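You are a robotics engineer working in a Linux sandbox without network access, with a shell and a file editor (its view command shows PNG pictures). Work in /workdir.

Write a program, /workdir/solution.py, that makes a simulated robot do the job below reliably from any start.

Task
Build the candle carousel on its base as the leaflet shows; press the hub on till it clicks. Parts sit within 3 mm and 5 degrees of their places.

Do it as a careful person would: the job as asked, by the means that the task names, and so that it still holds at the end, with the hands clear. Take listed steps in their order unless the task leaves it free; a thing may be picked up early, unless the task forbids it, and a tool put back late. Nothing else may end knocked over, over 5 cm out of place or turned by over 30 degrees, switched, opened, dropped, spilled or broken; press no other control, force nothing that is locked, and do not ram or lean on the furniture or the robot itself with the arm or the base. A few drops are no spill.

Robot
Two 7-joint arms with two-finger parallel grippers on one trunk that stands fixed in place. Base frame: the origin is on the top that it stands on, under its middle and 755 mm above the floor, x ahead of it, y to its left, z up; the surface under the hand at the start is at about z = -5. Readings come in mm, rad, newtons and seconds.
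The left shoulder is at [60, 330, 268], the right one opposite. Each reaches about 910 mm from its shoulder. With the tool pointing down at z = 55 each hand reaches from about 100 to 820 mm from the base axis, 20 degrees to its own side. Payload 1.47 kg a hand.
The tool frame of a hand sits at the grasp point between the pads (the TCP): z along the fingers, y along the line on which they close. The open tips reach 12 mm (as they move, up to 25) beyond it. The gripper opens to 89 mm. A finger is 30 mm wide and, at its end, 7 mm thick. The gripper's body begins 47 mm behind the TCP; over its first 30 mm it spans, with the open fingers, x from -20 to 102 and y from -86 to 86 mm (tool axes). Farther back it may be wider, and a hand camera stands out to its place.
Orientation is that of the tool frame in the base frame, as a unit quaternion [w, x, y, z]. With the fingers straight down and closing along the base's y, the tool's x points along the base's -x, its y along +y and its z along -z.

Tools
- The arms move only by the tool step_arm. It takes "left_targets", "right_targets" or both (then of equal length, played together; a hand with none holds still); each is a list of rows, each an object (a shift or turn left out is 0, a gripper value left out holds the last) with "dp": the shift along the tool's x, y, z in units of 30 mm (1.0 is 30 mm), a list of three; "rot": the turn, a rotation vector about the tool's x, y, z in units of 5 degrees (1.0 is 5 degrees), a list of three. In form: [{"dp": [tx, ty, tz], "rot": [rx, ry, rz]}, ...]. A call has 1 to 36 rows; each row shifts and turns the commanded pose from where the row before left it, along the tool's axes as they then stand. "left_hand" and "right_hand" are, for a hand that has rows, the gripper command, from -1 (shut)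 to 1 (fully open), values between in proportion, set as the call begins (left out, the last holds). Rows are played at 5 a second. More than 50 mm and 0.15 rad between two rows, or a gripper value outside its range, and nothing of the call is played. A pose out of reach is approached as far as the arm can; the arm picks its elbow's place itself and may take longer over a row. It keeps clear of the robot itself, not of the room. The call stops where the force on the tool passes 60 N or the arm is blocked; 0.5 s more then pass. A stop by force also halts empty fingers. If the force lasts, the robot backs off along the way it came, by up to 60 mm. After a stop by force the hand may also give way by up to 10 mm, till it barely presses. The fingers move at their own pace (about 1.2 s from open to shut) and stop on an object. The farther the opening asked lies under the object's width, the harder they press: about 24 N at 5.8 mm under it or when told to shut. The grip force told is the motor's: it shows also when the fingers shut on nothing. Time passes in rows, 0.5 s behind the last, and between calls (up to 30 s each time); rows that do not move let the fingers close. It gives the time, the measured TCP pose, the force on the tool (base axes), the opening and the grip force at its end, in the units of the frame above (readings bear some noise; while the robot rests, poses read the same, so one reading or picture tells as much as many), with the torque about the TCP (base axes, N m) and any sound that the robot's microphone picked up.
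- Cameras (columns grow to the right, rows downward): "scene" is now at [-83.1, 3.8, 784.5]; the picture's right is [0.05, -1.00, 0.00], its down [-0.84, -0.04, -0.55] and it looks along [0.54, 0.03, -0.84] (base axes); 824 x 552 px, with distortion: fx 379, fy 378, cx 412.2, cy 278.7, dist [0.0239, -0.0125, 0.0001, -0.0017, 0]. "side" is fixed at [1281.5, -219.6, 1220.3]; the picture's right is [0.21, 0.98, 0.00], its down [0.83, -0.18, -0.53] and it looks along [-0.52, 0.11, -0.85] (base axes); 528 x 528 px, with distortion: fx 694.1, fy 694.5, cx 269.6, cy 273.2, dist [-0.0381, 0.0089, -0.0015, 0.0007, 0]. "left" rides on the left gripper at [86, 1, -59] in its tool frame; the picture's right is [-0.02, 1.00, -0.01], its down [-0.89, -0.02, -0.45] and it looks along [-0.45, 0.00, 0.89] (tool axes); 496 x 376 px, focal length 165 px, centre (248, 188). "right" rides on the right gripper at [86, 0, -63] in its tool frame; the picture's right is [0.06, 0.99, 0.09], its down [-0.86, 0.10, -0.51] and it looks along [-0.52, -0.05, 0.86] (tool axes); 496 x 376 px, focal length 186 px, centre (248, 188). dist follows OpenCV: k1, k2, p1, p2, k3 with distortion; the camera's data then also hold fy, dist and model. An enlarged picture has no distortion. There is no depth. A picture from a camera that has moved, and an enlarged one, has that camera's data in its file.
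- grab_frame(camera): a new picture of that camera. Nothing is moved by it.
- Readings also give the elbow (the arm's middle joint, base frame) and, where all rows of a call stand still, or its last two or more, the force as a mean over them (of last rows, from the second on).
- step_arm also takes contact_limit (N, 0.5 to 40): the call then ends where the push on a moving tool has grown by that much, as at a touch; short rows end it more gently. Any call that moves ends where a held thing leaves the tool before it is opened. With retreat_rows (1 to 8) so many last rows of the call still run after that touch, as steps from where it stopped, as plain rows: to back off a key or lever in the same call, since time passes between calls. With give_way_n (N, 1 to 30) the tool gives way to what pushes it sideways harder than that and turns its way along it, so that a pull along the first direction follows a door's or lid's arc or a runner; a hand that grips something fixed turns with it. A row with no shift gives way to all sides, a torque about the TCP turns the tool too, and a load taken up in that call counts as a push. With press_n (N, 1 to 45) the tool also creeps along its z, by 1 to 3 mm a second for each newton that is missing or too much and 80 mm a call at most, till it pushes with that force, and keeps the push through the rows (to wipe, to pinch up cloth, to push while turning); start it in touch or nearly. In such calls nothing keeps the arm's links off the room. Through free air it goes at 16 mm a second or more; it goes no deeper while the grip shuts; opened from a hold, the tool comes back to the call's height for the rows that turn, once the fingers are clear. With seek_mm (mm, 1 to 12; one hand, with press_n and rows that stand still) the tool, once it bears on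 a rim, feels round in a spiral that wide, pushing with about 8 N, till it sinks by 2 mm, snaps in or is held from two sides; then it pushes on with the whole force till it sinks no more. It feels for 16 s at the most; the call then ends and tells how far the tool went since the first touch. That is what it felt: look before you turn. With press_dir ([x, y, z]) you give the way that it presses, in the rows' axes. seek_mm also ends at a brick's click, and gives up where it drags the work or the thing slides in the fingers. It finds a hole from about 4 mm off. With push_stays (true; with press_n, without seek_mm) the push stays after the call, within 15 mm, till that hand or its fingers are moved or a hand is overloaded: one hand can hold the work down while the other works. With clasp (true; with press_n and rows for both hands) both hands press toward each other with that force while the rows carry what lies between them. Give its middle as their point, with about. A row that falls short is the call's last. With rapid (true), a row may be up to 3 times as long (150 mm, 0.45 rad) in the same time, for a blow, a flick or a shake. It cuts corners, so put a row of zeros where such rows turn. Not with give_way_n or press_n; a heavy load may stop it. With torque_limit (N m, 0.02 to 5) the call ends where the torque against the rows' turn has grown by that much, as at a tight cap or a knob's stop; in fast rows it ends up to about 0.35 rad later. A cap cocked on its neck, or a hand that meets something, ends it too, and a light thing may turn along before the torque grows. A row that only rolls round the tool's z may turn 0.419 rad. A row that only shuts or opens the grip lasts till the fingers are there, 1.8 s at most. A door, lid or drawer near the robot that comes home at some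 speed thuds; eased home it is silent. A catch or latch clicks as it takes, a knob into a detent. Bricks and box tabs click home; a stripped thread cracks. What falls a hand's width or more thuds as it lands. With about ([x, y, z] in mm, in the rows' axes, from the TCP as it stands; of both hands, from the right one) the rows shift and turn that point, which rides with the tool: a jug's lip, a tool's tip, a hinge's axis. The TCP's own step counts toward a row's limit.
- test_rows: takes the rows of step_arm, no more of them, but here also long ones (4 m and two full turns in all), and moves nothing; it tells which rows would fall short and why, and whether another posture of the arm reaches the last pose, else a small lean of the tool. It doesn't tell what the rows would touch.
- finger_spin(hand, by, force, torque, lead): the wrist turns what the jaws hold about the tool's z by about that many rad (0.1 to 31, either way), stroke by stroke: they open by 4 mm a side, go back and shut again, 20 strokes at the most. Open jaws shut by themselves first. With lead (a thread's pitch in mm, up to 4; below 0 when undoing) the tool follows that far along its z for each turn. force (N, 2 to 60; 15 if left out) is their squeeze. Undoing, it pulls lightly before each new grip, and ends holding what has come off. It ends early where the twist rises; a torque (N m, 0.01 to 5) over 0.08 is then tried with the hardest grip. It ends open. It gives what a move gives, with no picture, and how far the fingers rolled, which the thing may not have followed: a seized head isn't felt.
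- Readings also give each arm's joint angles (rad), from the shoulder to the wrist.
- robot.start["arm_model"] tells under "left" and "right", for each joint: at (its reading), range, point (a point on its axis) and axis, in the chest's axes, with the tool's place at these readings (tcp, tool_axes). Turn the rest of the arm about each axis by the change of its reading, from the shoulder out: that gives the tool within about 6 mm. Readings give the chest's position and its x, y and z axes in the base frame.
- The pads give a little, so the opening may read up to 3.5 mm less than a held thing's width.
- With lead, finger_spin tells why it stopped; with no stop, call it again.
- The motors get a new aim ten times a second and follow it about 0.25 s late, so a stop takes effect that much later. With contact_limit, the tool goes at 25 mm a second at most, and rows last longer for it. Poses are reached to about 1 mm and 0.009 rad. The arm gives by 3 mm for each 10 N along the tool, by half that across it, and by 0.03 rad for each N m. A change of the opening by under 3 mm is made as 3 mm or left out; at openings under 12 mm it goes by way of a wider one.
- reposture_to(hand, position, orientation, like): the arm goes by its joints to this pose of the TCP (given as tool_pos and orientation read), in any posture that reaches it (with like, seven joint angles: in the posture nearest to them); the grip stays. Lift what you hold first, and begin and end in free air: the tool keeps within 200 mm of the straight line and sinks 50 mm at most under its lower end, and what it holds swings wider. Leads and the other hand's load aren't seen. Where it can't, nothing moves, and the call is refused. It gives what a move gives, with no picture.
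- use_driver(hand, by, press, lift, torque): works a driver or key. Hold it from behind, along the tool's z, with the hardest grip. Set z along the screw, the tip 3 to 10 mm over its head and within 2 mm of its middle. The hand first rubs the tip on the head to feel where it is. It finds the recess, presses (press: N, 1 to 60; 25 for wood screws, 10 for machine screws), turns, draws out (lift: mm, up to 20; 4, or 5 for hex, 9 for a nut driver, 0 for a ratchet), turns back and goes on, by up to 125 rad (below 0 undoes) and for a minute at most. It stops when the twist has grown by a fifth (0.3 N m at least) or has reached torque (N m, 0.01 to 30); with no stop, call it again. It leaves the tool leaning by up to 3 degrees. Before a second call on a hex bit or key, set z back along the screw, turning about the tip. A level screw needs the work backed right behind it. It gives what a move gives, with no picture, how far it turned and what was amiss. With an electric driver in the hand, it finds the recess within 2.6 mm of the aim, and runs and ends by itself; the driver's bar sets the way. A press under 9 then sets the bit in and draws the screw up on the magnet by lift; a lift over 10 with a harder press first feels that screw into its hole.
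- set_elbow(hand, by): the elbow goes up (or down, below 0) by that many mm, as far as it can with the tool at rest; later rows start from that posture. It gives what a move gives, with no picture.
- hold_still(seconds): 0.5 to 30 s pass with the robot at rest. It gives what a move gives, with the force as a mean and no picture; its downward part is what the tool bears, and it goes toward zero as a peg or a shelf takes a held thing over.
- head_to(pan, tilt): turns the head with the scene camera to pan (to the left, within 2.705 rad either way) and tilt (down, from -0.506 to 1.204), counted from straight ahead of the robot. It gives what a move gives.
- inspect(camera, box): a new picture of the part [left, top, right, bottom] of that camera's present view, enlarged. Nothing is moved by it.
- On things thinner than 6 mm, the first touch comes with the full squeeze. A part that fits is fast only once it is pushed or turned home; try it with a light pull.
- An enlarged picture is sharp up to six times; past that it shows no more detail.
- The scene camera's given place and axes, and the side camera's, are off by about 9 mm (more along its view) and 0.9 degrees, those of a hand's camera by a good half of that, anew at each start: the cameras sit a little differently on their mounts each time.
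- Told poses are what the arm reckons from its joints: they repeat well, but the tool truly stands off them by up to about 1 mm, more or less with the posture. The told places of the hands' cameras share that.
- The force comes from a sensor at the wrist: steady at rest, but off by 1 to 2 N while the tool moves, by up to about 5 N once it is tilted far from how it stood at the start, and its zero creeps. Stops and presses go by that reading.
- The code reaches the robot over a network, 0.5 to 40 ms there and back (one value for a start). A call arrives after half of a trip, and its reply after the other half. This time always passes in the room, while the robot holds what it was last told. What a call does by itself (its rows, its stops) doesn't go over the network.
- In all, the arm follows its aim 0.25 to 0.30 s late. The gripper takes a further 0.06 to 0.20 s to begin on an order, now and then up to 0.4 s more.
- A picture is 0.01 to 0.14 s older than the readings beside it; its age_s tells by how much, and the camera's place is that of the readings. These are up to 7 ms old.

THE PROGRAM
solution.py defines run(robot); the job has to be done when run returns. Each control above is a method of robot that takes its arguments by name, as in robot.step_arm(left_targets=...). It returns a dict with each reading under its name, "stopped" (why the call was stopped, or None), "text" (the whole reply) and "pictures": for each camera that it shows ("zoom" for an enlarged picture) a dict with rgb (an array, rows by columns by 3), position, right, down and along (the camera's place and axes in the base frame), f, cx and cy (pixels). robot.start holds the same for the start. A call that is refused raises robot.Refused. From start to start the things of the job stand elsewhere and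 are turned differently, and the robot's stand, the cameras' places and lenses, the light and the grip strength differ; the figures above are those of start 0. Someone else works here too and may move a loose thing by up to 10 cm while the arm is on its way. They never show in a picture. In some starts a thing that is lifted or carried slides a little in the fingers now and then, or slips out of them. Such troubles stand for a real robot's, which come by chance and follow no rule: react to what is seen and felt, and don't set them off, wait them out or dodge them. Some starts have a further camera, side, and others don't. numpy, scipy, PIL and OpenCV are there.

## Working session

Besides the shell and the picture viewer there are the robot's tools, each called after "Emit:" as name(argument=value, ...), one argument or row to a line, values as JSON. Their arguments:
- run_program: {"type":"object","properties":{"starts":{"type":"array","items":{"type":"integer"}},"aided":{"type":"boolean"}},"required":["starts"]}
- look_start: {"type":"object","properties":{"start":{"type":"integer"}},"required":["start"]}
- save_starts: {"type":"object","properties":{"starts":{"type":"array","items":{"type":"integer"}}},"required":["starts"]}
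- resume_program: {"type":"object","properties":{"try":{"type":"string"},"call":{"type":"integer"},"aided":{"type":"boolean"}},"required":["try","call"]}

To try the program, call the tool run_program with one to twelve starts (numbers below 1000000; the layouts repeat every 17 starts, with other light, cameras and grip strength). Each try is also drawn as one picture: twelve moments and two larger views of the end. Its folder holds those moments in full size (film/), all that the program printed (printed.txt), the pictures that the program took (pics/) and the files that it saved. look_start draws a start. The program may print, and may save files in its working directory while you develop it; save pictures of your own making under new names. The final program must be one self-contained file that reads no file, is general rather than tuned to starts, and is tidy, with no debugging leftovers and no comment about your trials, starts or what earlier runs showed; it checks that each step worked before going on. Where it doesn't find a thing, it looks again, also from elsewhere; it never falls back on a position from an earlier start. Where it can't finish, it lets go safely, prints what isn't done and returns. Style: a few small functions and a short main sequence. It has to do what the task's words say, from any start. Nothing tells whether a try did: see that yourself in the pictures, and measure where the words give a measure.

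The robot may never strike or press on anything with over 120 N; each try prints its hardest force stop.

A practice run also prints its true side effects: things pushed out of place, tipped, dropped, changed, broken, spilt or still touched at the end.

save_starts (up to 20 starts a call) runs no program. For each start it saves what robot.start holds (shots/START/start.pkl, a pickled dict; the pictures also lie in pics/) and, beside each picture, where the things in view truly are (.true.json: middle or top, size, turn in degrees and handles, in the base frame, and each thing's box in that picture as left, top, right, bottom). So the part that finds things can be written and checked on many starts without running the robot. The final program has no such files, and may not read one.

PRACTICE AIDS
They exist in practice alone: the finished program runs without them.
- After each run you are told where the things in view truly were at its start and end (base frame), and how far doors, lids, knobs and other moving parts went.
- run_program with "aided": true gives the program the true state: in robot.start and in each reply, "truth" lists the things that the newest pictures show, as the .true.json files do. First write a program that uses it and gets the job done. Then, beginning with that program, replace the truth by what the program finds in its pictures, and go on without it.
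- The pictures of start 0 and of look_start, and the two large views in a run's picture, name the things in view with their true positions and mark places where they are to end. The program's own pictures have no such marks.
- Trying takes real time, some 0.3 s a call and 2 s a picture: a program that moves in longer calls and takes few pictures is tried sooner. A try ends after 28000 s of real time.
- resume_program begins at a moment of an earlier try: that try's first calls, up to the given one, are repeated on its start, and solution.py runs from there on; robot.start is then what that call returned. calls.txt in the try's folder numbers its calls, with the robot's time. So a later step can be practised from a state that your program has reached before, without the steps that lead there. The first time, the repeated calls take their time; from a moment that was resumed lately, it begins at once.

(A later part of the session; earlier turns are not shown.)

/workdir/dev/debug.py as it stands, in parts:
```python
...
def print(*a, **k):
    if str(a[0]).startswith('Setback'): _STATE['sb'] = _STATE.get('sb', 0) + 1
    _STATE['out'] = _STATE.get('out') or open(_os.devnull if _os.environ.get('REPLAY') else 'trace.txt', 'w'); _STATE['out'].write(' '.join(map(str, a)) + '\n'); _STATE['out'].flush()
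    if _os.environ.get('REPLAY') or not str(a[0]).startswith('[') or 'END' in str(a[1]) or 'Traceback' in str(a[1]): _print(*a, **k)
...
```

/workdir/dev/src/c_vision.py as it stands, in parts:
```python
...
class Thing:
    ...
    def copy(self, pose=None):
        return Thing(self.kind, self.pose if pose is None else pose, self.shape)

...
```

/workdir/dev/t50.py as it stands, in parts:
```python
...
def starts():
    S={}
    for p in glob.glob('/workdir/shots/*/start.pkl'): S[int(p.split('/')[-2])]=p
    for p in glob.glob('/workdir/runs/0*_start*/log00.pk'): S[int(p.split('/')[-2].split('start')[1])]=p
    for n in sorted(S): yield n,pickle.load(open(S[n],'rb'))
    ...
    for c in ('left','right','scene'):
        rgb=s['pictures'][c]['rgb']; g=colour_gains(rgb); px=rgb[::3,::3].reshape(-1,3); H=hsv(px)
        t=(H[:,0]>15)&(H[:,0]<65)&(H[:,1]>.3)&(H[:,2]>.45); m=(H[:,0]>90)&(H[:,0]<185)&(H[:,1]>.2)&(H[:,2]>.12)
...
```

Emit:
run_program(
  starts=[329,331,332,333,334,335,336,337],
)

```text
start 329: the program ran to its end; ended at 1158 s after 835 calls; force stops 0; side effects: none; picture: runs/042_start329/film.png
truly, at the start (base frame, mm): carousel base middle [531.0, -133.0, 32.0], turned -106.0 degrees; carousel turntable middle [524.0, 272.0, 76.0], turned 127.0 degrees; carousel fir middle [490.0, 49.0, 44.0], turned -62.0 degrees; carousel snowman middle [583.0, 113.0, 39.0], turned -175.0 degrees; tealight middle [586.0, 59.0, 18.0], turned -167.0 degrees; carousel post middle [449.0, 61.0, 73.0], turned 86.0 degrees; tealight middle [607.0, 154.0, 18.0], turned -140.0 degrees; carousel post middle [454.0, 131.0, 73.0], turned -36.0 degrees; carousel beam middle [662.0, 94.0, 21.0], turned -102.0 degrees; carousel vane middle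 [703.0, -167.0, 7.0], turned -116.0 degrees; carousel vane middle [530.0, -313.0, 25.0], turned -94.0 degrees; carousel vane middle [243.0, -312.0, 4.0], turned -39.0 degrees; carousel vane middle [630.0, -374.0, 13.0], turned -179.0 degrees; carousel vane middle [519.0, -457.0, 25.0], turned -94.0 degrees; carousel vane middle [430.0, -451.0, 25.0], turned -94.0 degrees; vane hub middle [670.0, 258.0, 33.0], turned 52.0 degrees
truly, at the end (base frame, mm): carousel base middle [531.0, -133.0, 32.0], turned -106.0 degrees; carousel turntable middle [531.0, -134.0, 108.0], turned -106.0 degrees; carousel fir middle [540.0, -101.0, 77.0], turned 36.0 degrees; carousel snowman middle [521.0, -166.0, 72.0], turned 2.0 degrees; tealight middle [459.0, -113.0, 36.0], turned 17.0 degrees; carousel post middle [550.0, -66.0, 88.0], turned 110.0 degrees; tealight middle [601.0, -154.0, 36.0], turned -46.0 degrees; carousel post middle [511.0, -201.0, 88.0], turned 83.0 degrees; carousel beam middle [531.0, -134.0, 144.0], turned -106.0 degrees; carousel vane middle [461.0, -151.0, 178.0], turned -166.0 degrees; carousel vane middle [481.0, -82.0, 178.0], turned 134.0 degrees; carousel vane middle [601.0, -117.0, 178.0], turned 14.0 degrees; carousel vane middle [551.0, -65.0, 178.0], turned 74.0 degrees; carousel vane middle [581.0, -186.0, 178.0], turned -46.0 degrees; carousel vane middle [511.0, -203.0, 178.0], turned -106.0 degrees; vane hub middle [531.0, -134.0, 185.0], turned -166.0 degrees
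The carousel is built.
[835] END setbacks 0 real 1602s cpu 247s sim 1158.2

start 331: the program ran to its end; ended at 1176 s after 820 calls; force stops 0; side effects: none; picture: runs/042_start331/film.png
truly, at the start (base frame, mm): carousel base middle [463.0, -225.0, 27.0], turned 64.0 degrees; carousel turntable middle [479.0, 188.0, 71.0], turned -44.0 degrees; carousel fir middle [475.0, -86.0, 39.0], turned -25.0 degrees; carousel snowman middle [471.0, 2.0, 39.0], turned -178.0 degrees; tealight middle [535.0, -96.0, 14.0], turned -50.0 degrees; carousel post middle [385.0, -48.0, 68.0], turned -45.0 degrees; tealight middle [568.0, 20.0, 14.0], turned 135.0 degrees; carousel post middle [403.0, 20.0, 68.0], turned 75.0 degrees; carousel beam middle [610.0, -51.0, 16.0], turned 75.0 degrees; carousel vane middle [550.0, -422.0, 5.0], turned 79.0 degrees; carousel vane middle [397.0, -431.0, 20.0], turned -105.0 degrees; carousel vane middle [310.0, -408.0, 20.0], turned -105.0 degrees; carousel vane middle [446.0, -594.0, 20.0], turned -105.0 degrees; carousel vane middle [359.0, -571.0, 20.0], turned -105.0 degrees; carousel vane middle [272.0, -548.0, 20.0], turned -105.0 degrees; vane hub middle [591.0, 115.0, 28.0], turned -153.0 degrees
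truly, at the end (base frame, mm): carousel base middle [464.0, -226.0, 27.0], turned 64.0 degrees; carousel turntable middle [464.0, -226.0, 103.0], turned 63.0 degrees; carousel fir middle [449.0, -256.0, 72.0], turned -140.0 degrees; carousel snowman middle [480.0, -196.0, 67.0], turned -126.0 degrees; tealight middle [530.0, -259.0, 31.0], turned -106.0 degrees; carousel post middle [495.0, -163.0, 83.0], turned -104.0 degrees; tealight middle [398.0, -192.0, 31.0], turned -60.0 degrees; carousel post middle [433.0, -288.0, 83.0], turned 160.0 degrees; carousel beam middle [464.0, -225.0, 139.0], turned 64.0 degrees; carousel vane middle [536.0, -222.0, 173.0], turned 3.0 degrees; carousel vane middle [503.0, -286.0, 173.0], turned -57.0 degrees; carousel vane middle [497.0, -161.0, 173.0], turned 63.0 degrees; carousel vane middle [432.0, -290.0, 173.0], turned -117.0 degrees; carousel vane middle [425.0, -166.0, 173.0], turned 123.0 degrees; carousel vane middle [392.0, -230.0, 173.0], turned -177.0 degrees; vane hub middle [464.0, -226.0, 180.0], turned 63.0 degrees
The carousel is built.
[820] END setbacks 0 real 1610s cpu 221s sim 1175.7

start 332: the program ran to its end; ended at 1098 s after 786 calls; force stops 0; side effects: none; picture: runs/042_start332/film.png
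truly, at the start (base frame, mm): carousel base middle [381.0, -40.0, 32.0], turned 47.0 degrees; carousel turntable middle [84.0, 128.0, 76.0], turned 156.0 degrees; carousel fir middle [589.0, 2.0, 45.0], turned 2.0 degrees; carousel snowman middle [440.0, 152.0, 40.0], turned 172.0 degrees; tealight middle [493.0, 77.0, 19.0], turned 39.0 degrees; carousel post middle [244.0, -14.0, 70.0], turned -24.0 degrees; tealight middle [250.0, 179.0, 19.0], turned -36.0 degrees; carousel post middle [177.0, 52.0, 74.0], turned 161.0 degrees; carousel beam middle [315.0, 208.0, 21.0], turned -31.0 degrees; carousel vane middle [637.0, -87.0, 25.0], turned -41.0 degrees; carousel vane middle [578.0, -155.0, 25.0], turned -41.0 degrees; carousel vane middle [518.0, -222.0, 25.0], turned -41.0 degrees; carousel vane middle [746.0, -183.0, 25.0], turned -41.0 degrees; carousel vane middle [687.0, -251.0, 25.0], turned -41.0 degrees; carousel vane middle [627.0, -318.0, 25.0], turned -41.0 degrees; vane hub middle [245.0, 319.0, 33.0], turned 32.0 degrees
truly, at the end (base frame, mm): carousel base middle [381.0, -40.0, 32.0], turned 47.0 degrees; carousel turntable middle [381.0, -39.0, 108.0], turned -134.0 degrees; carousel fir middle [405.0, -15.0, 78.0], turned 171.0 degrees; carousel snowman middle [358.0, -64.0, 73.0], turned 64.0 degrees; tealight middle [436.0, -89.0, 36.0], turned -12.0 degrees; carousel post middle [429.0, 12.0, 88.0], turned 55.0 degrees; tealight middle [327.0, 11.0, 36.0], turned 46.0 degrees; carousel post middle [334.0, -91.0, 88.0], turned 127.0 degrees; carousel beam middle [381.0, -39.0, 144.0], turned -133.0 degrees; carousel vane middle [333.0, -92.0, 178.0], turned -133.0 degrees; carousel vane middle [360.0, 29.0, 178.0], turned 107.0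 degrees; carousel vane middle [452.0, -55.0, 178.0], turned -13.0 degrees; carousel vane middle [430.0, 13.0, 178.0], turned 47.0 degrees; carousel vane middle [311.0, -24.0, 178.0], turned 167.0 degrees; carousel vane middle [403.0, -108.0, 178.0], turned -73.0 degrees; vane hub middle [381.0, -39.0, 185.0], turned 107.0 degrees
The carousel is built.
[786] END setbacks 0 real 1512s cpu 192s sim 1098.2

start 333: the program ran to its end; ended at 1338 s after 894 calls; force stops 0; side effects: none; picture: runs/042_start333/film.png
truly, at the start (base frame, mm): carousel base middle [485.0, -84.0, 35.0], turned 29.0 degrees; carousel turntable middle [307.0, 222.0, 79.0], turned -40.0 degrees; carousel fir middle [655.0, -86.0, 47.0], turned -66.0 degrees; carousel snowman middle [477.0, 62.0, 23.0], turned -137.0 degrees; tealight middle [518.0, 107.0, 22.0], turned 122.0 degrees; carousel post middle [375.0, 28.0, 76.0], turned 91.0 degrees; tealight middle [434.0, 202.0, 22.0], turned 177.0 degrees; carousel post middle [357.0, 95.0, 76.0], turned 105.0 degrees; carousel beam middle [572.0, 120.0, 24.0], turned -105.0 degrees; carousel vane middle [678.0, -195.0, 16.0], turned 127.0 degrees; carousel vane middle [575.0, -299.0, 28.0], turned -75.0 degrees; carousel vane middle [376.0, -403.0, 8.0], turned 34.0 degrees; carousel vane middle [699.0, -416.0, 28.0], turned -75.0 degrees; carousel vane middle [612.0, -439.0, 28.0], turned -75.0 degrees; carousel vane middle [525.0, -462.0, 28.0], turned -75.0 degrees; vane hub middle [528.0, 336.0, 36.0], turned -174.0 degrees
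truly, at the end (base frame, mm): carousel base middle [485.0, -84.0, 35.0], turned 29.0 degrees; carousel turntable middle [485.0, -84.0, 111.0], turned -151.0 degrees; carousel fir middle [515.0, -68.0, 80.0], turned -169.0 degrees; carousel snowman middle [455.0, -101.0, 75.0], turned -14.0 degrees; tealight middle [520.0, -148.0, 39.0], turned 69.0 degrees; carousel post middle [424.0, -118.0, 91.0], turned 68.0 degrees; tealight middle [450.0, -19.0, 39.0], turned -45.0 degrees; carousel post middle [546.0, -50.0, 91.0], turned -89.0 degrees; carousel beam middle [485.0, -84.0, 147.0], turned 29.0 degrees; carousel vane middle [484.0, -156.0, 181.0], turned -91.0 degrees; carousel vane middle [485.0, -12.0, 181.0], turned 89.0 degrees; carousel vane middle [547.0, -48.0, 181.0], turned 29.0 degrees; carousel vane middle [423.0, -47.0, 181.0], turned 149.0 degrees; carousel vane middle [547.0, -121.0, 181.0], turned -31.0 degrees; carousel vane middle [422.0, -119.0, 181.0], turned -151.0 degrees; vane hub middle [485.0, -84.0, 188.0], turned -91.0 degrees
The carousel is built.
[894] END setbacks 0 real 1836s cpu 311s sim 1338.3

start 334: the program ran to its end; ended at 1112 s after 806 calls; force stops 0; side effects: none; picture: runs/042_start334/film.png
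truly, at the start (base frame, mm): carousel base middle [437.0, -79.0, 32.0], turned 110.0 degrees; carousel turntable middle [193.0, 221.0, 76.0], turned -147.0 degrees; carousel fir middle [329.0, 35.0, 44.0], turned -140.0 degrees; carousel snowman middle [305.0, 131.0, 44.0], turned 119.0 degrees; tealight middle [383.0, 150.0, 19.0], turned 172.0 degrees; carousel post middle [277.0, 36.0, 73.0], turned 119.0 degrees; tealight middle [341.0, 207.0, 19.0], turned -165.0 degrees; carousel post middle [243.0, 97.0, 73.0], turned 115.0 degrees; carousel beam middle [439.0, 181.0, 21.0], turned 97.0 degrees; carousel vane middle [667.0, -150.0, 10.0], turned -115.0 degrees; carousel vane middle [550.0, -233.0, 25.0], turned -61.0 degrees; carousel vane middle [471.0, -276.0, 25.0], turned -61.0 degrees; carousel vane middle [699.0, -317.0, 25.0], turned -61.0 degrees; carousel vane middle [620.0, -360.0, 25.0], turned -61.0 degrees; carousel vane middle [541.0, -403.0, 25.0], turned -61.0 degrees; vane hub middle [334.0, 339.0, 33.0], turned -168.0 degrees
truly, at the end (base frame, mm): carousel base middle [437.0, -79.0, 32.0], turned 111.0 degrees; carousel turntable middle [438.0, -79.0, 108.0], turned -71.0 degrees; carousel fir middle [426.0, -47.0, 77.0], turned -27.0 degrees; carousel snowman middle [449.0, -111.0, 72.0], turned 81.0 degrees; tealight middle [507.0, -53.0, 36.0], turned -180.0 degrees; carousel post middle [412.0, -14.0, 88.0], turned 157.0 degrees; tealight middle [369.0, -106.0, 36.0], turned 171.0 degrees; carousel post middle [462.0, -144.0, 88.0], turned 17.0 degrees; carousel beam middle [438.0, -79.0, 144.0], turned 111.0 degrees; carousel vane middle [508.0, -93.0, 178.0], turned -11.0 degrees; carousel vane middle [461.0, -147.0,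 178.0], turned -71.0 degrees; carousel vane middle [414.0, -11.0, 178.0], turned 109.0 degrees; carousel vane middle [390.0, -133.0, 178.0], turned -131.0 degrees; carousel vane middle [367.0, -65.0, 178.0], turned 169.0 degrees; carousel vane middle [486.0, -25.0, 178.0], turned 49.0 degrees; vane hub middle [438.0, -79.0, 185.0], turned -131.0 degrees
Setback: the fingers did not get the tealight.
Setback: stopped (right hand): the held thing left the tool; the commanded pose is now the measured one.
Setback: the vane has slipped out of the fingers.
The carousel is built.
[806] END setbacks 3 real 1563s cpu 224s sim 1111.6

start 335: the program ran to its end; ended at 1154 s after 836 calls; force stops 0; side effects: none; picture: runs/042_start335/film.png
truly, at the start (base frame, mm): carousel base middle [441.0, -67.0, 30.0], turned 137.0 degrees; carousel turntable middle [189.0, 139.0, 74.0], turned 177.0 degrees; carousel fir middle [309.0, 108.0, 43.0], turned -133.0 degrees; carousel snowman middle [549.0, 68.0, 38.0], turned -35.0 degrees; tealight middle [380.0, 164.0, 17.0], turned 111.0 degrees; carousel post middle [270.0, 24.0, 72.0], turned 129.0 degrees; tealight middle [313.0, 203.0, 17.0], turned 137.0 degrees; carousel post middle [226.0, 79.0, 72.0], turned -26.0 degrees; carousel beam middle [415.0, 215.0, 19.0], turned -48.0 degrees; carousel vane middle [655.0, -138.0, 24.0], turned -51.0 degrees; carousel vane middle [585.0, -194.0, 24.0], turned -51.0 degrees; carousel vane middle [485.0, -241.0, 16.0], turned 18.0 degrees; carousel vane middle [779.0, -244.0, 12.0], turned -115.0 degrees; carousel vane middle [675.0, -308.0, 24.0], turned -51.0 degrees; carousel vane middle [605.0, -364.0, 24.0], turned -51.0 degrees; vane hub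 middle [249.0, 238.0, 31.0], turned -158.0 degrees
truly, at the end (base frame, mm): carousel base middle [441.0, -68.0, 30.0], turned 138.0 degrees; carousel turntable middle [442.0, -68.0, 106.0], turned -44.0 degrees; carousel fir middle [418.0, -44.0, 76.0], turned -4.0 degrees; carousel snowman middle [466.0, -92.0, 71.0], turned 24.0 degrees; tealight middle [392.0, -123.0, 35.0], turned 96.0 degrees; carousel post middle [389.0, -21.0, 86.0], turned -166.0 degrees; tealight middle [490.0, -13.0, 35.0], turned 42.0 degrees; carousel post middle [494.0, -115.0, 86.0], turned 59.0 degrees; carousel beam middle [441.0, -68.0, 142.0], turned -42.0 degrees; carousel vane middle [493.0, -118.0, 176.0], turned -44.0 degrees; carousel vane middle [390.0, -18.0, 176.0], turned 136.0 degrees; carousel vane middle [511.0, -48.0, 176.0], turned 16.0 degrees; carousel vane middle [373.0, -88.0, 176.0], turned -164.0 degrees; carousel vane middle [424.0, -138.0, 176.0], turned -104.0 degrees; carousel vane middle [459.0, 2.0, 176.0], turned 76.0 degrees; vane hub middle [442.0, -68.0, 184.0], turned -104.0 degrees
The carousel is built.
[836] END setbacks 0 real 1572s cpu 199s sim 1154.0

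start 336: the program ran to its end; ended at 1385 s after 949 calls; force stops 0; side effects: none; picture: runs/042_start336/film.png
truly, at the start (base frame, mm): carousel base middle [544.0, -364.0, 32.0], turned 85.0 degrees; carousel turntable middle [495.0, 41.0, 76.0], turned -141.0 degrees; carousel fir middle [482.0, -94.0, 20.0], turned -170.0 degrees; carousel snowman middle [604.0, -198.0, 40.0], turned 149.0 degrees; tealight middle [598.0, -130.0, 19.0], turned -36.0 degrees; carousel post middle [443.0, -146.0, 74.0], turned 81.0 degrees; tealight middle [625.0, -26.0, 19.0], turned -50.0 degrees; carousel post middle [454.0, -77.0, 74.0], turned -134.0 degrees; carousel beam middle [671.0, -132.0, 21.0], turned -111.0 degrees; carousel vane middle [582.0, -540.0, 25.0], turned -99.0 degrees; carousel vane middle [493.0, -526.0, 25.0], turned -99.0 degrees; carousel vane middle [404.0, -511.0, 25.0], turned -99.0 degrees; carousel vane middle [559.0, -683.0, 25.0], turned -99.0 degrees; carousel vane middle [470.0, -669.0, 25.0], turned -99.0 degrees; carousel vane middle [381.0, -654.0, 25.0], turned -99.0 degrees; vane hub middle [703.0, 36.0, 33.0], turned -162.0 degrees
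truly, at the end (base frame, mm): carousel base middle [544.0, -364.0, 32.0], turned 85.0 degrees; carousel turntable middle [544.0, -363.0, 108.0], turned 82.0 degrees; carousel fir middle [539.0, -397.0, 78.0], turned -51.0 degrees; carousel snowman middle [549.0, -330.0, 73.0], turned -125.0 degrees; tealight middle [619.0, -370.0, 36.0], turned -140.0 degrees; carousel post middle [551.0, -294.0, 88.0], turned -130.0 degrees; tealight middle [471.0, -357.0, 36.0], turned -159.0 degrees; carousel post middle [538.0, -433.0, 88.0], turned -96.0 degrees; carousel beam middle [545.0, -364.0, 144.0], turned -95.0 degrees; carousel vane middle [550.0, -292.0, 178.0], turned 85.0 degrees; carousel vane middle [538.0, -435.0, 178.0], turned -95.0 degrees; carousel vane middle [479.0, -395.0, 178.0], turned -155.0 degrees; carousel vane middle [609.0, -332.0, 178.0], turned 25.0 degrees; carousel vane middle [485.0, -322.0, 178.0], turned 145.0 degrees; carousel vane middle [603.0, -404.0, 178.0], turned -35.0 degrees; vane hub middle [544.0, -363.0, 185.0], turned -95.0 degrees
The carousel is built.
[949] END setbacks 0 real 1793s cpu 280s sim 1385.1

start 337: the program ran to its end; ended at 1250 s after 910 calls; force stops 0; side effects: none; picture: runs/042_start337/film.png
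truly, at the start (base frame, mm): carousel base middle [520.0, -91.0, 33.0], turned 109.0 degrees; carousel turntable middle [350.0, 239.0, 77.0], turned -130.0 degrees; carousel fir middle [434.0, 59.0, 45.0], turned 164.0 degrees; carousel snowman middle [528.0, 60.0, 40.0], turned -180.0 degrees; tealight middle [510.0, 149.0, 20.0], turned 29.0 degrees; carousel post middle [394.0, 52.0, 74.0], turned -32.0 degrees; tealight middle [479.0, 211.0, 20.0], turned 9.0 degrees; carousel post middle [378.0, 120.0, 74.0], turned 15.0 degrees; carousel beam middle [594.0, 155.0, 22.0], turned 103.0 degrees; carousel vane middle [679.0, -53.0, 12.0], turned 108.0 degrees; carousel vane middle [584.0, -281.0, 26.0], turned -77.0 degrees; carousel vane middle [496.0, -301.0, 26.0], turned -77.0 degrees; carousel vane middle [757.0, -375.0, 11.0], turned -105.0 degrees; carousel vane middle [617.0, -422.0, 26.0], turned -77.0 degrees; carousel vane middle [531.0, -415.0, 24.0], turned 60.0 degrees; vane hub middle [532.0, 336.0, 34.0], turned 124.0 degrees
truly, at the end (base frame, mm): carousel base middle [517.0, -93.0, 33.0], turned 108.0 degrees; carousel turntable middle [518.0, -93.0, 109.0], turned -74.0 degrees; carousel fir middle [508.0, -60.0, 78.0], turned -101.0 degrees; carousel snowman middle [527.0, -125.0, 73.0], turned 52.0 degrees; tealight middle [447.0, -116.0, 37.0], turned 173.0 degrees; carousel post middle [495.0, -26.0, 89.0], turned -151.0 degrees; tealight middle [587.0, -69.0, 37.0], turned 134.0 degrees; carousel post middle [540.0, -159.0, 89.0], turned 143.0 degrees; carousel beam middle [518.0, -92.0, 145.0], turned 108.0 degrees; carousel vane middle [536.0, -162.0, 179.0], turned -75.0 degrees; carousel vane middle [499.0, -23.0, 179.0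], turned 105.0 degrees; carousel vane middle [587.0, -111.0, 179.0], turned -15.0 degrees; carousel vane middle [568.0, -42.0, 179.0], turned 45.0 degrees; carousel vane middle [467.0, -143.0, 179.0], turned -135.0 degrees; carousel vane middle [448.0, -73.0, 179.0], turned 165.0 degrees; vane hub middle [518.0, -93.0, 186.0], turned 105.0 degrees
Setback: the tealight cannot be put there as it is held.
Setback: stopped (right hand): the held thing left the tool; the commanded pose is now the measured one.
Setback: the vane has slipped out of the fingers.
The carousel is built.
[910] END setbacks 3 real 1768s cpu 258s sim 1250.4
```

```bash
cd /workdir/dev; for r in 040_start317 042_start334; do grep -B4 -A5 "did not get" ../runs/$r/trace.txt | cut -c1-190; echo; done; grep -B8 -A8 "cannot be put" ../runs/042_start337/trace.txt | cut -c1-190
```

```text
[251]   in hand s0.87 [0.93, 0.74] contact moved [-0.57  0.01  0.07] rot [ 0.  -0.4 -0.5] lean 15 q [0.6  0.71 0.04 1.49 0.2  1.11 0.92]
[257] confirm tealight True [0.84, 0.81]
[267] study tealight [383.3 153.5  16. ] ypr[-138.1   66.   180. ] s0.79 -> tealight [383.1 149.4  18.4] ypr[-53.9   1.3   0. ] s0.77 2.5s
[267] plan 6.0 left at[ 0.   0.  17.5] spin/roll/pitch[-0.  0. -0.] early2.0 lean1 0.3s
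Setback: the fingers did not get the tealight.
[288]   anyhow tealight [448.4 117.3   9.1] ypr[ -96.8   68.3 -180. ] s0.46
[288] study tealight [383.3 149.6  18.5] ypr[-53.9   1.4  -0.2] s0.77 -> None 5.7s
[308] study tealight [378.8  59.6  21.1] ypr[174.4   1.    0. ] s0.75 -> tealight [380.8  59.4  18.3] ypr[ 6.8  1.5 -0. ] s0.79 1.8s
[308] plan 5.8 left at[ 0.   0.  17.5] spin/roll/pitch[-0.  0. -0.] early2.0 lean2 0.3s
[315] held tealight [381.1  59.4  18.7] ypr[6.9 1.9 0.6] s0.79 gap 37.2 off [ 0.4 -0.2  0.2] q [0.64 0.19 0.05 2.4  0.01 0.57 0.28]

[251]   misfit tealight 0.72 [ 0.4 -0.1 -1.5] tilt 3.2
[257] confirm tealight True [0.81, 0.85]
[266] study tealight [341.2 206.9  18.7] ypr[-24.8   0.8  -0. ] s0.71 -> tealight [341.3 207.2  18.4] ypr[17.1  1.5  0. ] s0.73 1.9s
[266] plan 6.5 left at[ 0.   0.  17.5] spin/roll/pitch[ -0.   0. -15.] early3.8 lean16 0.3s
Setback: the fingers did not get the tealight.
[284] study tealight [341.5 207.4  18.2] ypr[17.1  1.4 -0.4] s0.73 -> tealight [375.1 140.4  18.5] ypr[63.2  1.7  0. ] s0.73 1.8s
[284] plan 7.1 left at[ 0.   0.  17.5] spin/roll/pitch[-0.  0. -0.] early2.0 lean2 0.3s
[292] held tealight [375.1 140.5  18.8] ypr[63.1  1.3  0.1] s0.73 gap 38.0 off [-0.4 -0.1  0.3] q [ 0.43  0.04  0.11  2.62  0.05  0.48 -1.56]
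[296]   in hand s0.86 [0.88] contact moved [ 0.05 -0.01  0.29] rot [-0.4 -1.1  0.7] lean 2 q [ 0.42 -0.14  0.11  2.58  0.07  0.69 -1.57]
[304]   in hand s0.73 [0.82, 0.64] contact moved [-0.2   0.43  0.98] rot [ 1.8 -0.4  0.1] lean 1 q [ 0.91  0.38  0.04  1.97  0.01  0.79 -1.57]

[288] held tealight [479.4 210.5  19. ] ypr[-76.9   1.7  -0.3] s0.74 gap 37.7 off [ 1.4 -1.   0.5] q [ 0.26  0.23  0.03  2.35 -0.05  0.58 -1.01]
[292]   in hand s0.90 [0.91] contact moved [-0.2   0.01  0.55] rot [-0.7  0.5 -0.1] lean 2 q [ 0.26  0.09  0.04  2.32 -0.04  0.75 -1.03]
[300]   in hand s0.81 [0.81, 0.85] contact moved [ 0.07 -0.16 -1.  ] rot [ 0.1  1.6 -0. ] lean 1 q [ 0.65  0.83 -0.    1.23  0.    1.1   0.96]
[303]     down 4 stop [ 0.19 -0.1  10.27] F [-0.4  0.6  0.3]
[304]     down 8 stop [0.69 0.1  3.87] F [ 1.5 -0.1  0.7]
[307]   carousel moved [-2.64 -1.64  0.05] 0.17 rotor 177.8->177.4
[307]   in hand s0.88 [0.85, 0.84] contact moved [ 1.02  0.39 -0.36] rot [ -0.1 -17.2   0.1] lean 2 q [0.63 0.88 0.01 1.19 0.01 1.1  0.94]
[307]   misfit tealight 3.77 [-0.9 -1.1 -1. ] tilt 17.0
Setback: the tealight cannot be put there as it is held.
[314]   in hand s0.85 [0.85] contact moved [-0.3  -0.38 -0.87] rot [ 0.7 -2.1  0.7] lean 15 q [ 0.64  0.46 -0.01  1.77 -0.27  1.03  2.08]
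[329]   anyhow tealight [530.3  55.4  18.8] ypr[-116.8    1.     0. ] s0.70
[329] study tealight [531.5  55.9  19.4] ypr[74.9  0.1 -0.1] s0.74 -> tealight [530.3  55.4  18.7] ypr[-119.2    1.     0. ] s0.70 6.3s
[329] plan 7.3 left at[ 0.   0.  17.5] spin/roll/pitch[-0.  0. -0.] early2.0 lean1 0.3s
[339] held tealight [530.4  55.4  19.2] ypr[-119.1    0.7    0.2] s0.70 gap 37.2 off [-0.1  0.1  1.2] q [ 0.55  0.5  -0.02  1.93 -0.01  0.71  1.61]
[343]   in hand s0.84 [0.85] contact moved [ 0.55  0.06 -0.04] rot [ 0.1 -0.7  0.1] lean 1 q [ 0.55  0.39 -0.02  1.9  -0.01  0.85  1.6 ]
[350]   in hand s0.86 [0.87, 0.83] contact moved [ 0.19 -0.09  2.53] rot [-0.1 -1.9 -0.1] lean 1 q [ 0.65  0.8   0.    1.28 -0.02  1.06  1.25]
[353]     down 4 stop [-0.09  0.29 10.05] F [-0.5 -0.3 -0.1]
```

```bash
cd /workdir/dev; python - <<'E'
from t50 import *
ims=[]
for n,s in starts():
    if n%17==15:
        im=s['pictures']['scene']['rgb'][130:450,200:700,::-1].copy(); cv2.putText(im,str(n),(5,25),0,.8,(0,255,255),2); ims.append(im)
print(len(ims))
while len(ims)%4: ims.append(0*ims[0])
cv2.imwrite('v.png',cv2.resize(np.vstack([np.hstack(ims[i:i+4]) for i in range(0,len(ims),4)]),None,fx=.85,fy=.85,interpolation=cv2.INTER_AREA))
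E
for d in ../runs/0*_start*; do n=${d##*start}; if [ $((n%17)) = 15 ]; then echo $d $(grep -v "^\[" $d/printed.txt | tail -1 | cut -c1-150); fi; done
```

```text
13
../runs/032_start100 The carousel is built.
../runs/034_start219 Stopped: the work place cannot be made out. Not built in: turntable, snowman, fir, tealight, tealight, post, post, beam, hub, vane, vane, vane, vane,
../runs/036_start15
../runs/036_start151
../runs/036_start168
../runs/036_start185 Stopped: no loose vane is to be seen. Not built in: vane, vane.
../runs/036_start202
../runs/036_start253 Stopped: too many setbacks. Not built in: tealight, post, post, beam, hub, vane, vane, vane, vane, vane, vane.
../runs/036_start287
../runs/036_start32
../runs/036_start66
```

View /workdir/dev/v.png

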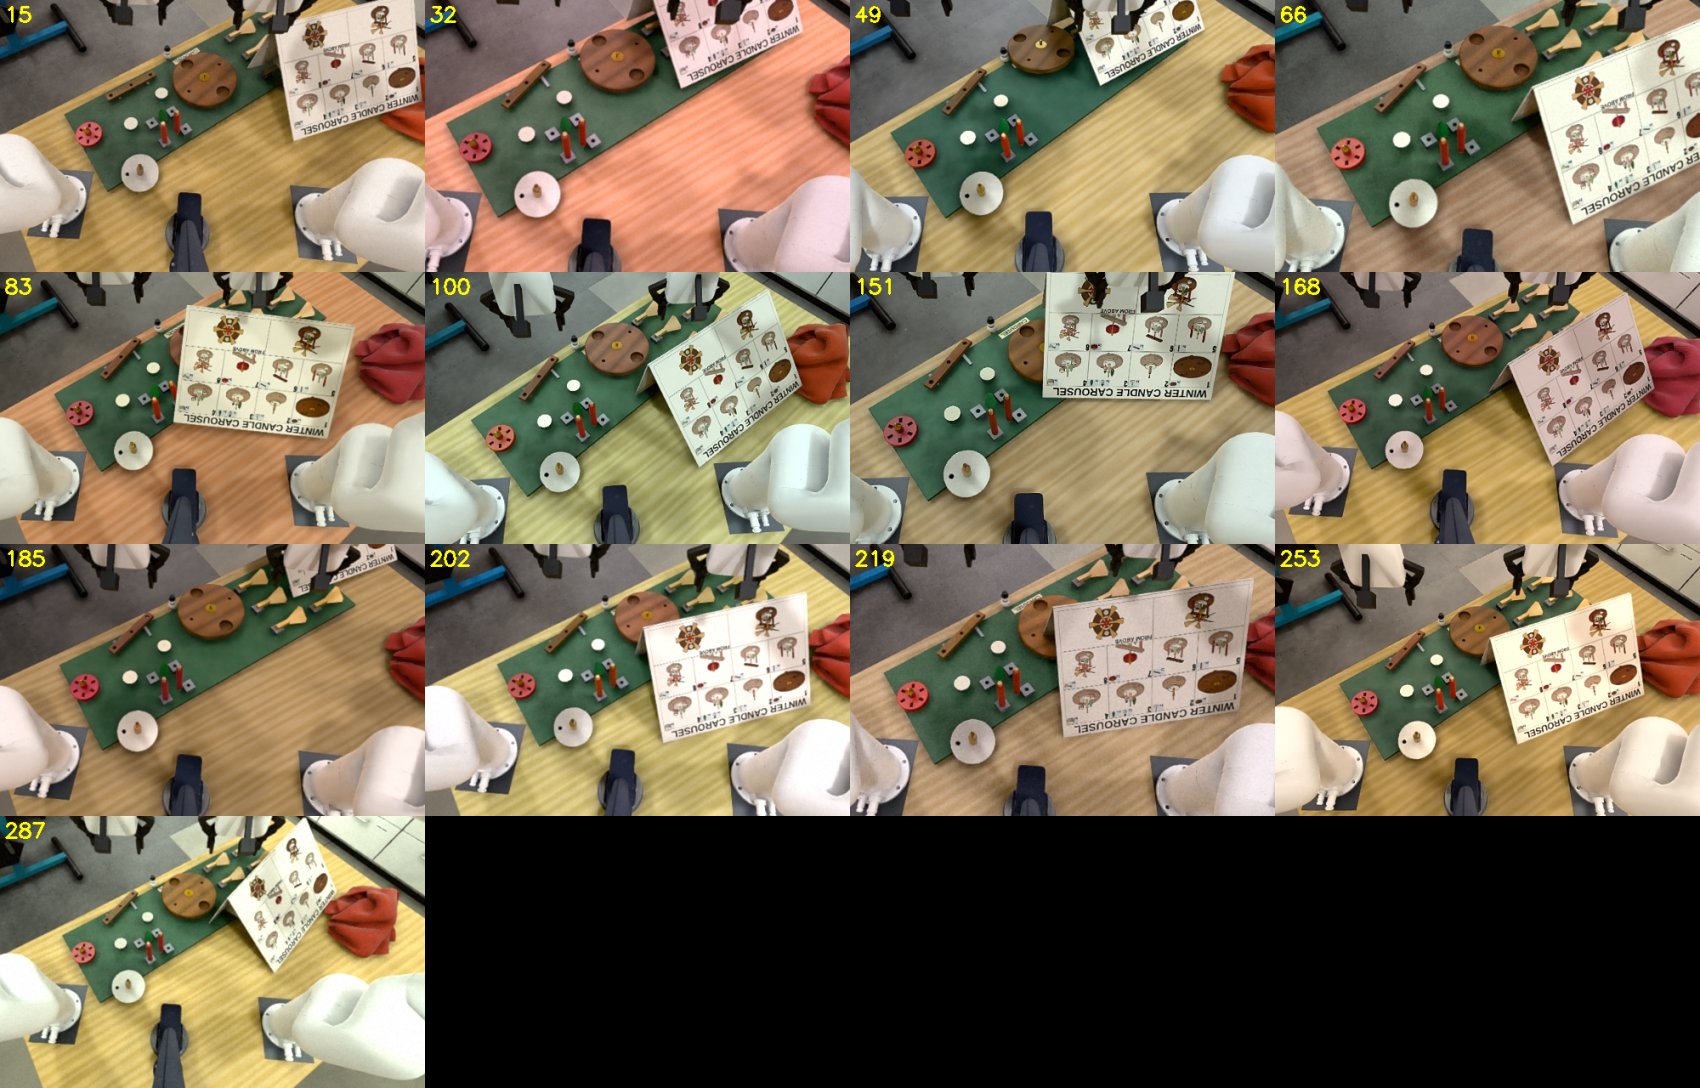

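Emit:
run_program(
  starts=[66,168,287,253,202,15],
)

```text
start 66: the program ran to its end; ended at 1343 s after 939 calls; force stops 0; side effects: none; picture: runs/043_start66/film.png
truly, at the start (base frame, mm): carousel base middle [536.0, -33.0, 35.0], turned 142.0 degrees; carousel turntable middle [130.0, 127.0, 76.0], turned 103.0 degrees; carousel fir middle [304.0, 88.0, 48.0], turned -109.0 degrees; carousel snowman middle [545.0, 96.0, 31.0], turned 21.0 degrees; tealight middle [389.0, 100.0, 22.0], turned -145.0 degrees; carousel post middle [269.0, 44.0, 73.0], turned -30.0 degrees; tealight middle [280.0, 178.0, 22.0], turned -87.0 degrees; carousel post middle [232.0, 76.0, 77.0], turned 128.0 degrees; carousel beam middle [428.0, 202.0, 24.0], turned -32.0 degrees; carousel vane middle [658.0, -147.0, 28.0], turned -52.0 degrees; carousel vane middle [587.0, -202.0, 28.0], turned -52.0 degrees; carousel vane middle [516.0, -257.0, 28.0], turned -52.0 degrees; carousel vane middle [747.0, -262.0, 28.0], turned -52.0 degrees; carousel vane middle [676.0, -317.0, 28.0], turned -52.0 degrees; carousel vane middle [605.0, -372.0, 28.0], turned -52.0 degrees; vane hub middle [242.0, 294.0, 36.0], turned -172.0 degrees
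truly, at the end (base frame, mm): carousel base middle [535.0, -34.0, 35.0], turned 142.0 degrees; carousel turntable middle [536.0, -34.0, 111.0], turned -35.0 degrees; carousel fir middle [508.0, -15.0, 81.0], turned 45.0 degrees; carousel snowman middle [563.0, -54.0, 76.0], turned -107.0 degrees; tealight middle [581.0, 23.0, 39.0], turned -162.0 degrees; carousel post middle [480.0, 9.0, 91.0], turned -34.0 degrees; tealight middle [489.0, -92.0, 47.0], turned -162.0 degrees; carousel post middle [590.0, -77.0, 91.0], turned -60.0 degrees; carousel beam middle [536.0, -34.0, 147.0], turned -38.0 degrees; carousel vane middle [478.0, 10.0, 181.0], turned 142.0 degrees; carousel vane middle [593.0, -78.0, 181.0], turned -38.0 degrees; carousel vane middle [602.0, -7.0, 181.0], turned 23.0 degrees; carousel vane middle [469.0, -61.0, 181.0], turned -158.0 degrees; carousel vane middle [545.0, 37.0, 181.0], turned 82.0 degrees; carousel vane middle [526.0, -105.0, 181.0], turned -98.0 degrees; vane hub middle [536.0, -34.0, 188.0], turned -38.0 degrees
Setback: the fingers did not get the tealight.
The carousel is built.
[939] END setbacks 1 real 1818s cpu 306s sim 1343.3

start 168: the program ran to its end; ended at 1206 s after 787 calls; force stops 0; side effects: none; picture: runs/043_start168/film.png
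truly, at the start (base frame, mm): carousel base middle [514.0, -36.0, 35.0], turned 142.0 degrees; carousel turntable middle [130.0, 127.0, 76.0], turned 103.0 degrees; carousel fir middle [304.0, 88.0, 48.0], turned -109.0 degrees; carousel snowman middle [545.0, 96.0, 31.0], turned 21.0 degrees; tealight middle [389.0, 100.0, 22.0], turned -145.0 degrees; carousel post middle [269.0, 44.0, 73.0], turned -30.0 degrees; tealight middle [280.0, 178.0, 22.0], turned -87.0 degrees; carousel post middle [232.0, 76.0, 77.0], turned 128.0 degrees; carousel beam middle [428.0, 202.0, 24.0], turned -32.0 degrees; carousel vane middle [658.0, -147.0, 28.0], turned -52.0 degrees; carousel vane middle [587.0, -202.0, 28.0], turned -52.0 degrees; carousel vane middle [516.0, -257.0, 28.0], turned -52.0 degrees; carousel vane middle [747.0, -261.0, 28.0], turned -52.0 degrees; carousel vane middle [676.0, -317.0, 28.0], turned -52.0 degrees; carousel vane middle [605.0, -372.0, 28.0], turned -52.0 degrees; vane hub middle [242.0, 294.0, 36.0], turned -172.0 degrees
truly, at the end (base frame, mm): carousel base middle [511.0, -37.0, 35.0], turned 141.0 degrees; carousel turntable middle [511.0, -37.0, 111.0], turned -38.0 degrees; carousel fir middle [485.0, -16.0, 81.0], turned 28.0 degrees; carousel snowman middle [538.0, -58.0, 76.0], turned -98.0 degrees; tealight middle [557.0, 20.0, 39.0], turned -91.0 degrees; carousel post middle [457.0, 6.0, 91.0], turned -29.0 degrees; tealight middle [465.0, -95.0, 39.0], turned 46.0 degrees; carousel post middle [566.0, -81.0, 91.0], turned -63.0 degrees; carousel beam middle [512.0, -38.0, 147.0], turned -39.0 degrees; carousel vane middle [456.0, 9.0, 181.0], turned 140.0 degrees; carousel vane middle [499.0, -108.0, 181.0], turned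 -100.0 degrees; carousel vane middle [512.0, -259.0, 29.0], turned -53.0 degrees; carousel vane middle [523.0, 34.0, 181.0], turned 80.0 degrees; carousel vane middle [567.0, -83.0, 181.0], turned -40.0 degrees; carousel vane middle [600.0, -374.0, 28.0], turned -53.0 degrees; vane hub middle [511.0, -37.0, 188.0], turned 140.0 degrees
Setback: the vane has slipped out of the fingers.
Setback: there is no clear way for the right arm.
Setback: there is no clear way for the right arm.
Setback: there is no clear way for the right arm.
Setback: there is no clear way for the right arm.
Setback: there is no clear way for the right arm.
Setback: there is no clear way for the right arm.
Setback: there is no clear way for the right arm.
Setback: there is no clear way for the right arm.
Setback: there is no clear way for the right arm.
Setback: there is no clear way for the right arm.
Setback: there is no clear way for the right arm.
Setback: there is no clear way for the right arm.
Setback: there is no clear way for the right arm.
Setback: there is no clear way for the right arm.
Setback: there is no clear way for the right arm.
Setback: there is no clear way for the right arm.
Setback: there is no clear way for the right arm.
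Setback: there is no clear way for the right arm.
Setback: there is no clear way for the right arm.
Stopped: too many setbacks. Not built in: vane, vane.
Setback: there is no clear way for the right arm.
Setback: there is no clear way for the right arm.
[787] END setbacks 22 real 1693s cpu 320s sim 1206.0

start 287: the program ran to its end; ended at 1538 s after 908 calls; force stops 0; side effects: none; picture: runs/043_start287/film.png
truly, at the start (base frame, mm): carousel base middle [494.0, -40.0, 35.0], turned 138.0 degrees; carousel turntable middle [130.0, 127.0, 76.0], turned 103.0 degrees; carousel fir middle [304.0, 88.0, 48.0], turned -109.0 degrees; carousel snowman middle [545.0, 96.0, 31.0], turned 21.0 degrees; tealight middle [389.0, 100.0, 22.0], turned -145.0 degrees; carousel post middle [269.0, 44.0, 73.0], turned -30.0 degrees; tealight middle [280.0, 178.0, 22.0], turned -86.0 degrees; carousel post middle [232.0, 76.0, 77.0], turned 128.0 degrees; carousel beam middle [428.0, 202.0, 24.0], turned -32.0 degrees; carousel vane middle [658.0, -147.0, 28.0], turned -52.0 degrees; carousel vane middle [587.0, -202.0, 28.0], turned -52.0 degrees; carousel vane middle [748.0, -261.0, 28.0], turned -52.0 degrees; carousel vane middle [678.0, -315.0, 28.0], turned -50.0 degrees; carousel vane middle [605.0, -372.0, 27.0], turned -53.0 degrees; vane hub middle [242.0, 294.0, 36.0], turned -172.0 degrees; carousel leaflet middle [459.0, -357.0, 86.0], turned 142.0 degrees
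truly, at the end (base frame, mm): carousel base middle [494.0, -38.0, 35.0], turned 138.0 degrees; carousel turntable middle [494.0, -39.0, 111.0], turned -42.0 degrees; carousel fir middle [470.0, -16.0, 81.0], turned 24.0 degrees; carousel snowman middle [519.0, -61.0, 76.0], turned 69.0 degrees; tealight middle [543.0, 17.0, 39.0], turned -20.0 degrees; carousel post middle [269.0, 44.0, 73.0], turned -30.0 degrees; tealight middle [397.0, 81.0, 22.0], turned 125.0 degrees; carousel post middle [232.0, 76.0, 77.0], turned 128.0 degrees; carousel beam middle [428.0, 202.0, 24.0], turned -32.0 degrees; carousel vane middle [658.0, -147.0, 28.0], turned -52.0 degrees; carousel vane middle [587.0, -202.0, 28.0], turned -52.0 degrees; carousel vane middle [747.0, -261.0, 28.0], turned -52.0 degrees; carousel vane middle [678.0, -315.0, 28.0], turned -50.0 degrees; carousel vane middle [605.0, -372.0, 27.0], turned -53.0 degrees; vane hub middle [242.0, 294.0, 36.0], turned -172.0 degrees
Setback: the fingers did not get the tealight.
Setback: the tealight cannot be put there as it is held.
Stopped: too many setbacks. Not built in: tealight, post, post, beam, hub, vane, vane, vane, vane, vane, vane.
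[908] END setbacks 2 real 1866s cpu 409s sim 1538.3

start 253: the program ran to its end; ended at 1637 s after 1061 calls; force stops 0; side effects: none; picture: runs/043_start253/film.png
truly, at the start (base frame, mm): carousel base middle [508.0, -32.0, 35.0], turned 134.0 degrees; carousel turntable middle [130.0, 127.0, 76.0], turned 103.0 degrees; carousel fir middle [304.0, 88.0, 48.0], turned -109.0 degrees; carousel snowman middle [545.0, 96.0, 31.0], turned 21.0 degrees; tealight middle [389.0, 100.0, 22.0], turned -145.0 degrees; carousel post middle [269.0, 44.0, 73.0], turned -30.0 degrees; tealight middle [280.0, 178.0, 22.0], turned -87.0 degrees; carousel post middle [232.0, 76.0, 77.0], turned 128.0 degrees; carousel beam middle [428.0, 202.0, 24.0], turned -32.0 degrees; carousel vane middle [658.0, -147.0, 28.0], turned -52.0 degrees; carousel vane middle [587.0, -202.0, 28.0], turned -52.0 degrees; carousel vane middle [516.0, -257.0, 28.0], turned -52.0 degrees; carousel vane middle [747.0, -261.0, 28.0], turned -52.0 degrees; carousel vane middle [676.0, -317.0, 28.0], turned -52.0 degrees; carousel vane middle [605.0, -372.0, 28.0], turned -52.0 degrees; vane hub middle [242.0, 294.0, 36.0], turned -172.0 degrees
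truly, at the end (base frame, mm): carousel base middle [502.0, -35.0, 35.0], turned 133.0 degrees; carousel turntable middle [502.0, -35.0, 111.0], turned -50.0 degrees; carousel fir middle [481.0, -9.0, 81.0], turned 12.0 degrees; carousel snowman middle [524.0, -60.0, 76.0], turned -103.0 degrees; tealight middle [556.0, 15.0, 39.0], turned -91.0 degrees; carousel post middle [454.0, 16.0, 91.0], turned -56.0 degrees; tealight middle [449.0, -85.0, 39.0], turned -159.0 degrees; carousel post middle [550.0, -86.0, 91.0], turned -91.0 degrees; carousel beam middle [502.0, -34.0, 147.0], turned -47.0 degrees; carousel vane middle [548.0, -90.0, 181.0], turned -50.0 degrees; carousel vane middle [456.0, 21.0, 181.0], turned 130.0 degrees; carousel vane middle [527.0, 33.0, 181.0], turned 70.0 degrees; carousel vane middle [431.0, -47.0, 181.0], turned -170.0 degrees; carousel vane middle [477.0, -102.0, 181.0], turned -110.0 degrees; carousel vane middle [573.0, -22.0, 181.0], turned 10.0 degrees; vane hub middle [502.0, -35.0, 188.0], turned 130.0 degrees
Setback: no grip suits the vane as it lies.
Setback: no grip suits the vane as it lies.
Setback: no grip suits the vane as it lies.
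Setback: no grip suits the vane as it lies.
Setback: no grip suits the vane as it lies.
Setback: the vane has slipped out of the fingers.
Setback: the vane has slipped out of the fingers.
The carousel is built.
[1061] END setbacks 7 real 2119s cpu 454s sim 1637.0

start 202: the program ran to its end; ended at 1306 s after 893 calls; force stops 0; side effects: none; picture: runs/043_start202/film.png
truly, at the start (base frame, mm): carousel base middle [500.0, -38.0, 35.0], turned 129.0 degrees; carousel turntable middle [130.0, 127.0, 76.0], turned 103.0 degrees; carousel fir middle [304.0, 88.0, 48.0], turned -109.0 degrees; carousel snowman middle [545.0, 96.0, 31.0], turned 21.0 degrees; tealight middle [389.0, 100.0, 22.0], turned -145.0 degrees; carousel post middle [269.0, 44.0, 73.0], turned -30.0 degrees; tealight middle [280.0, 178.0, 22.0], turned -87.0 degrees; carousel post middle [232.0, 76.0, 77.0], turned 128.0 degrees; carousel beam middle [428.0, 202.0, 24.0], turned -32.0 degrees; carousel vane middle [658.0, -147.0, 28.0], turned -52.0 degrees; carousel vane middle [587.0, -202.0, 28.0], turned -52.0 degrees; carousel vane middle [516.0, -257.0, 28.0], turned -52.0 degrees; carousel vane middle [747.0, -262.0, 28.0], turned -52.0 degrees; carousel vane middle [676.0, -317.0, 28.0], turned -52.0 degrees; carousel vane middle [605.0, -372.0, 28.0], turned -52.0 degrees; vane hub middle [242.0, 294.0, 36.0], turned -172.0 degrees
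truly, at the end (base frame, mm): carousel base middle [502.0, -36.0, 35.0], turned 128.0 degrees; carousel turntable middle [502.0, -35.0, 111.0], turned -51.0 degrees; carousel fir middle [481.0, -9.0, 81.0], turned 20.0 degrees; carousel snowman middle [523.0, -62.0, 76.0], turned -95.0 degrees; tealight middle [561.0, 10.0, 39.0], turned -160.0 degrees; carousel post middle [459.0, 19.0, 91.0], turned 18.0 degrees; tealight middle [444.0, -81.0, 39.0], turned -86.0 degrees; carousel post middle [546.0, -91.0, 91.0], turned 46.0 degrees; carousel beam middle [503.0, -36.0, 147.0], turned -52.0 degrees; carousel vane middle [458.0, 22.0, 181.0], turned 128.0 degrees; carousel vane middle [431.0, -45.0, 181.0], turned -172.0 degrees; carousel vane middle [573.0, -26.0, 181.0], turned 8.0 degrees; carousel vane middle [529.0, 31.0, 181.0], turned 68.0 degrees; carousel vane middle [475.0, -102.0, 181.0], turned -112.0 degrees; carousel vane middle [546.0, -93.0, 181.0], turned -52.0 degrees; vane hub middle [502.0, -35.0, 188.0], turned -52.0 degrees
Setback: the tealight cannot be put there as it is held.
The carousel is built.
[893] END setbacks 1 real 1770s cpu 312s sim 1306.2

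start 15: the program ran to its end; ended at 1464 s after 1159 calls; force stops 0; side effects: none; picture: runs/043_start15/film.png
truly, at the start (base frame, mm): carousel base middle [449.0, -27.0, 35.0], turned 140.0 degrees; carousel turntable middle [130.0, 127.0, 76.0], turned 103.0 degrees; carousel fir middle [304.0, 88.0, 48.0], turned -109.0 degrees; carousel snowman middle [545.0, 96.0, 31.0], turned 21.0 degrees; tealight middle [389.0, 100.0, 22.0], turned -145.0 degrees; carousel post middle [269.0, 44.0, 73.0], turned -30.0 degrees; tealight middle [280.0, 178.0, 22.0], turned -87.0 degrees; carousel post middle [232.0, 76.0, 77.0], turned 128.0 degrees; carousel beam middle [414.0, 198.0, 24.0], turned 128.0 degrees; carousel vane middle [658.0, -147.0, 28.0], turned -52.0 degrees; carousel vane middle [587.0, -202.0, 28.0], turned -52.0 degrees; carousel vane middle [517.0, -257.0, 27.0], turned -52.0 degrees; carousel vane middle [747.0, -261.0, 28.0], turned -52.0 degrees; carousel vane middle [676.0, -317.0, 28.0], turned -52.0 degrees; carousel vane middle [605.0, -371.0, 29.0], turned -53.0 degrees; vane hub middle [242.0, 294.0, 36.0], turned -172.0 degrees
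truly, at the end (base frame, mm): carousel base middle [448.0, -27.0, 35.0], turned 140.0 degrees; carousel turntable middle [446.0, -20.0, 115.0], turned 141.0 degrees; carousel fir middle [304.0, 88.0, 48.0], turned -109.0 degrees; carousel snowman middle [545.0, 96.0, 31.0], turned 21.0 degrees; tealight middle [389.0, 100.0, 22.0], turned -145.0 degrees; carousel post middle [269.0, 43.0, 73.0], turned -30.0 degrees; tealight middle [280.0, 178.0, 22.0], turned -87.0 degrees; carousel post middle [233.0, 75.0, 77.0], turned 128.0 degrees; carousel beam middle [414.0, 197.0, 24.0], turned 128.0 degrees; carousel vane middle [659.0, -147.0, 28.0], turned -52.0 degrees; carousel vane middle [588.0, -202.0, 28.0], turned -52.0 degrees; carousel vane middle [517.0, -257.0, 28.0], turned -52.0 degrees; carousel vane middle [748.0, -262.0, 28.0], turned -52.0 degrees; carousel vane middle [677.0, -317.0, 28.0], turned -52.0 degrees; carousel vane middle [606.0, -373.0, 30.0], turned -52.0 degrees; vane hub middle [242.0, 293.0, 36.0], turned -172.0 degrees
Setback: the turntable does not go in.
Setback: the turntable does not seem to sit right.
Setback: the turntable does not seem to sit right.
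Setback: the turntable does not seem to sit right.
Setback: the turntable does not seem to sit right.
Setback: the turntable does not seem to sit right.
Setback: the turntable does not seem to sit right.
Setback: the turntable does not seem to sit right.
Setback: the turntable does not seem to sit right.
Setback: the turntable does not seem to sit right.
Setback: the turntable does not seem to sit right.
Setback: the turntable does not seem to sit right.
Setback: the turntable does not seem to sit right.
Setback: the turntable does not seem to sit right.
Setback: the turntable does not seem to sit right.
Setback: the turntable does not seem to sit right.
Setback: the turntable does not seem to sit right.
Setback: the turntable does not seem to sit right.
Setback: the turntable does not seem to sit right.
Setback: the turntable does not seem to sit right.
Stopped: too many setbacks. Not built in: turntable, snowman, fir, tealight, tealight, post, post, beam, hub, vane, vane, vane, vane, vane, vane.
[1159] END setbacks 20 real 2284s cpu 214s sim 1464.0
```

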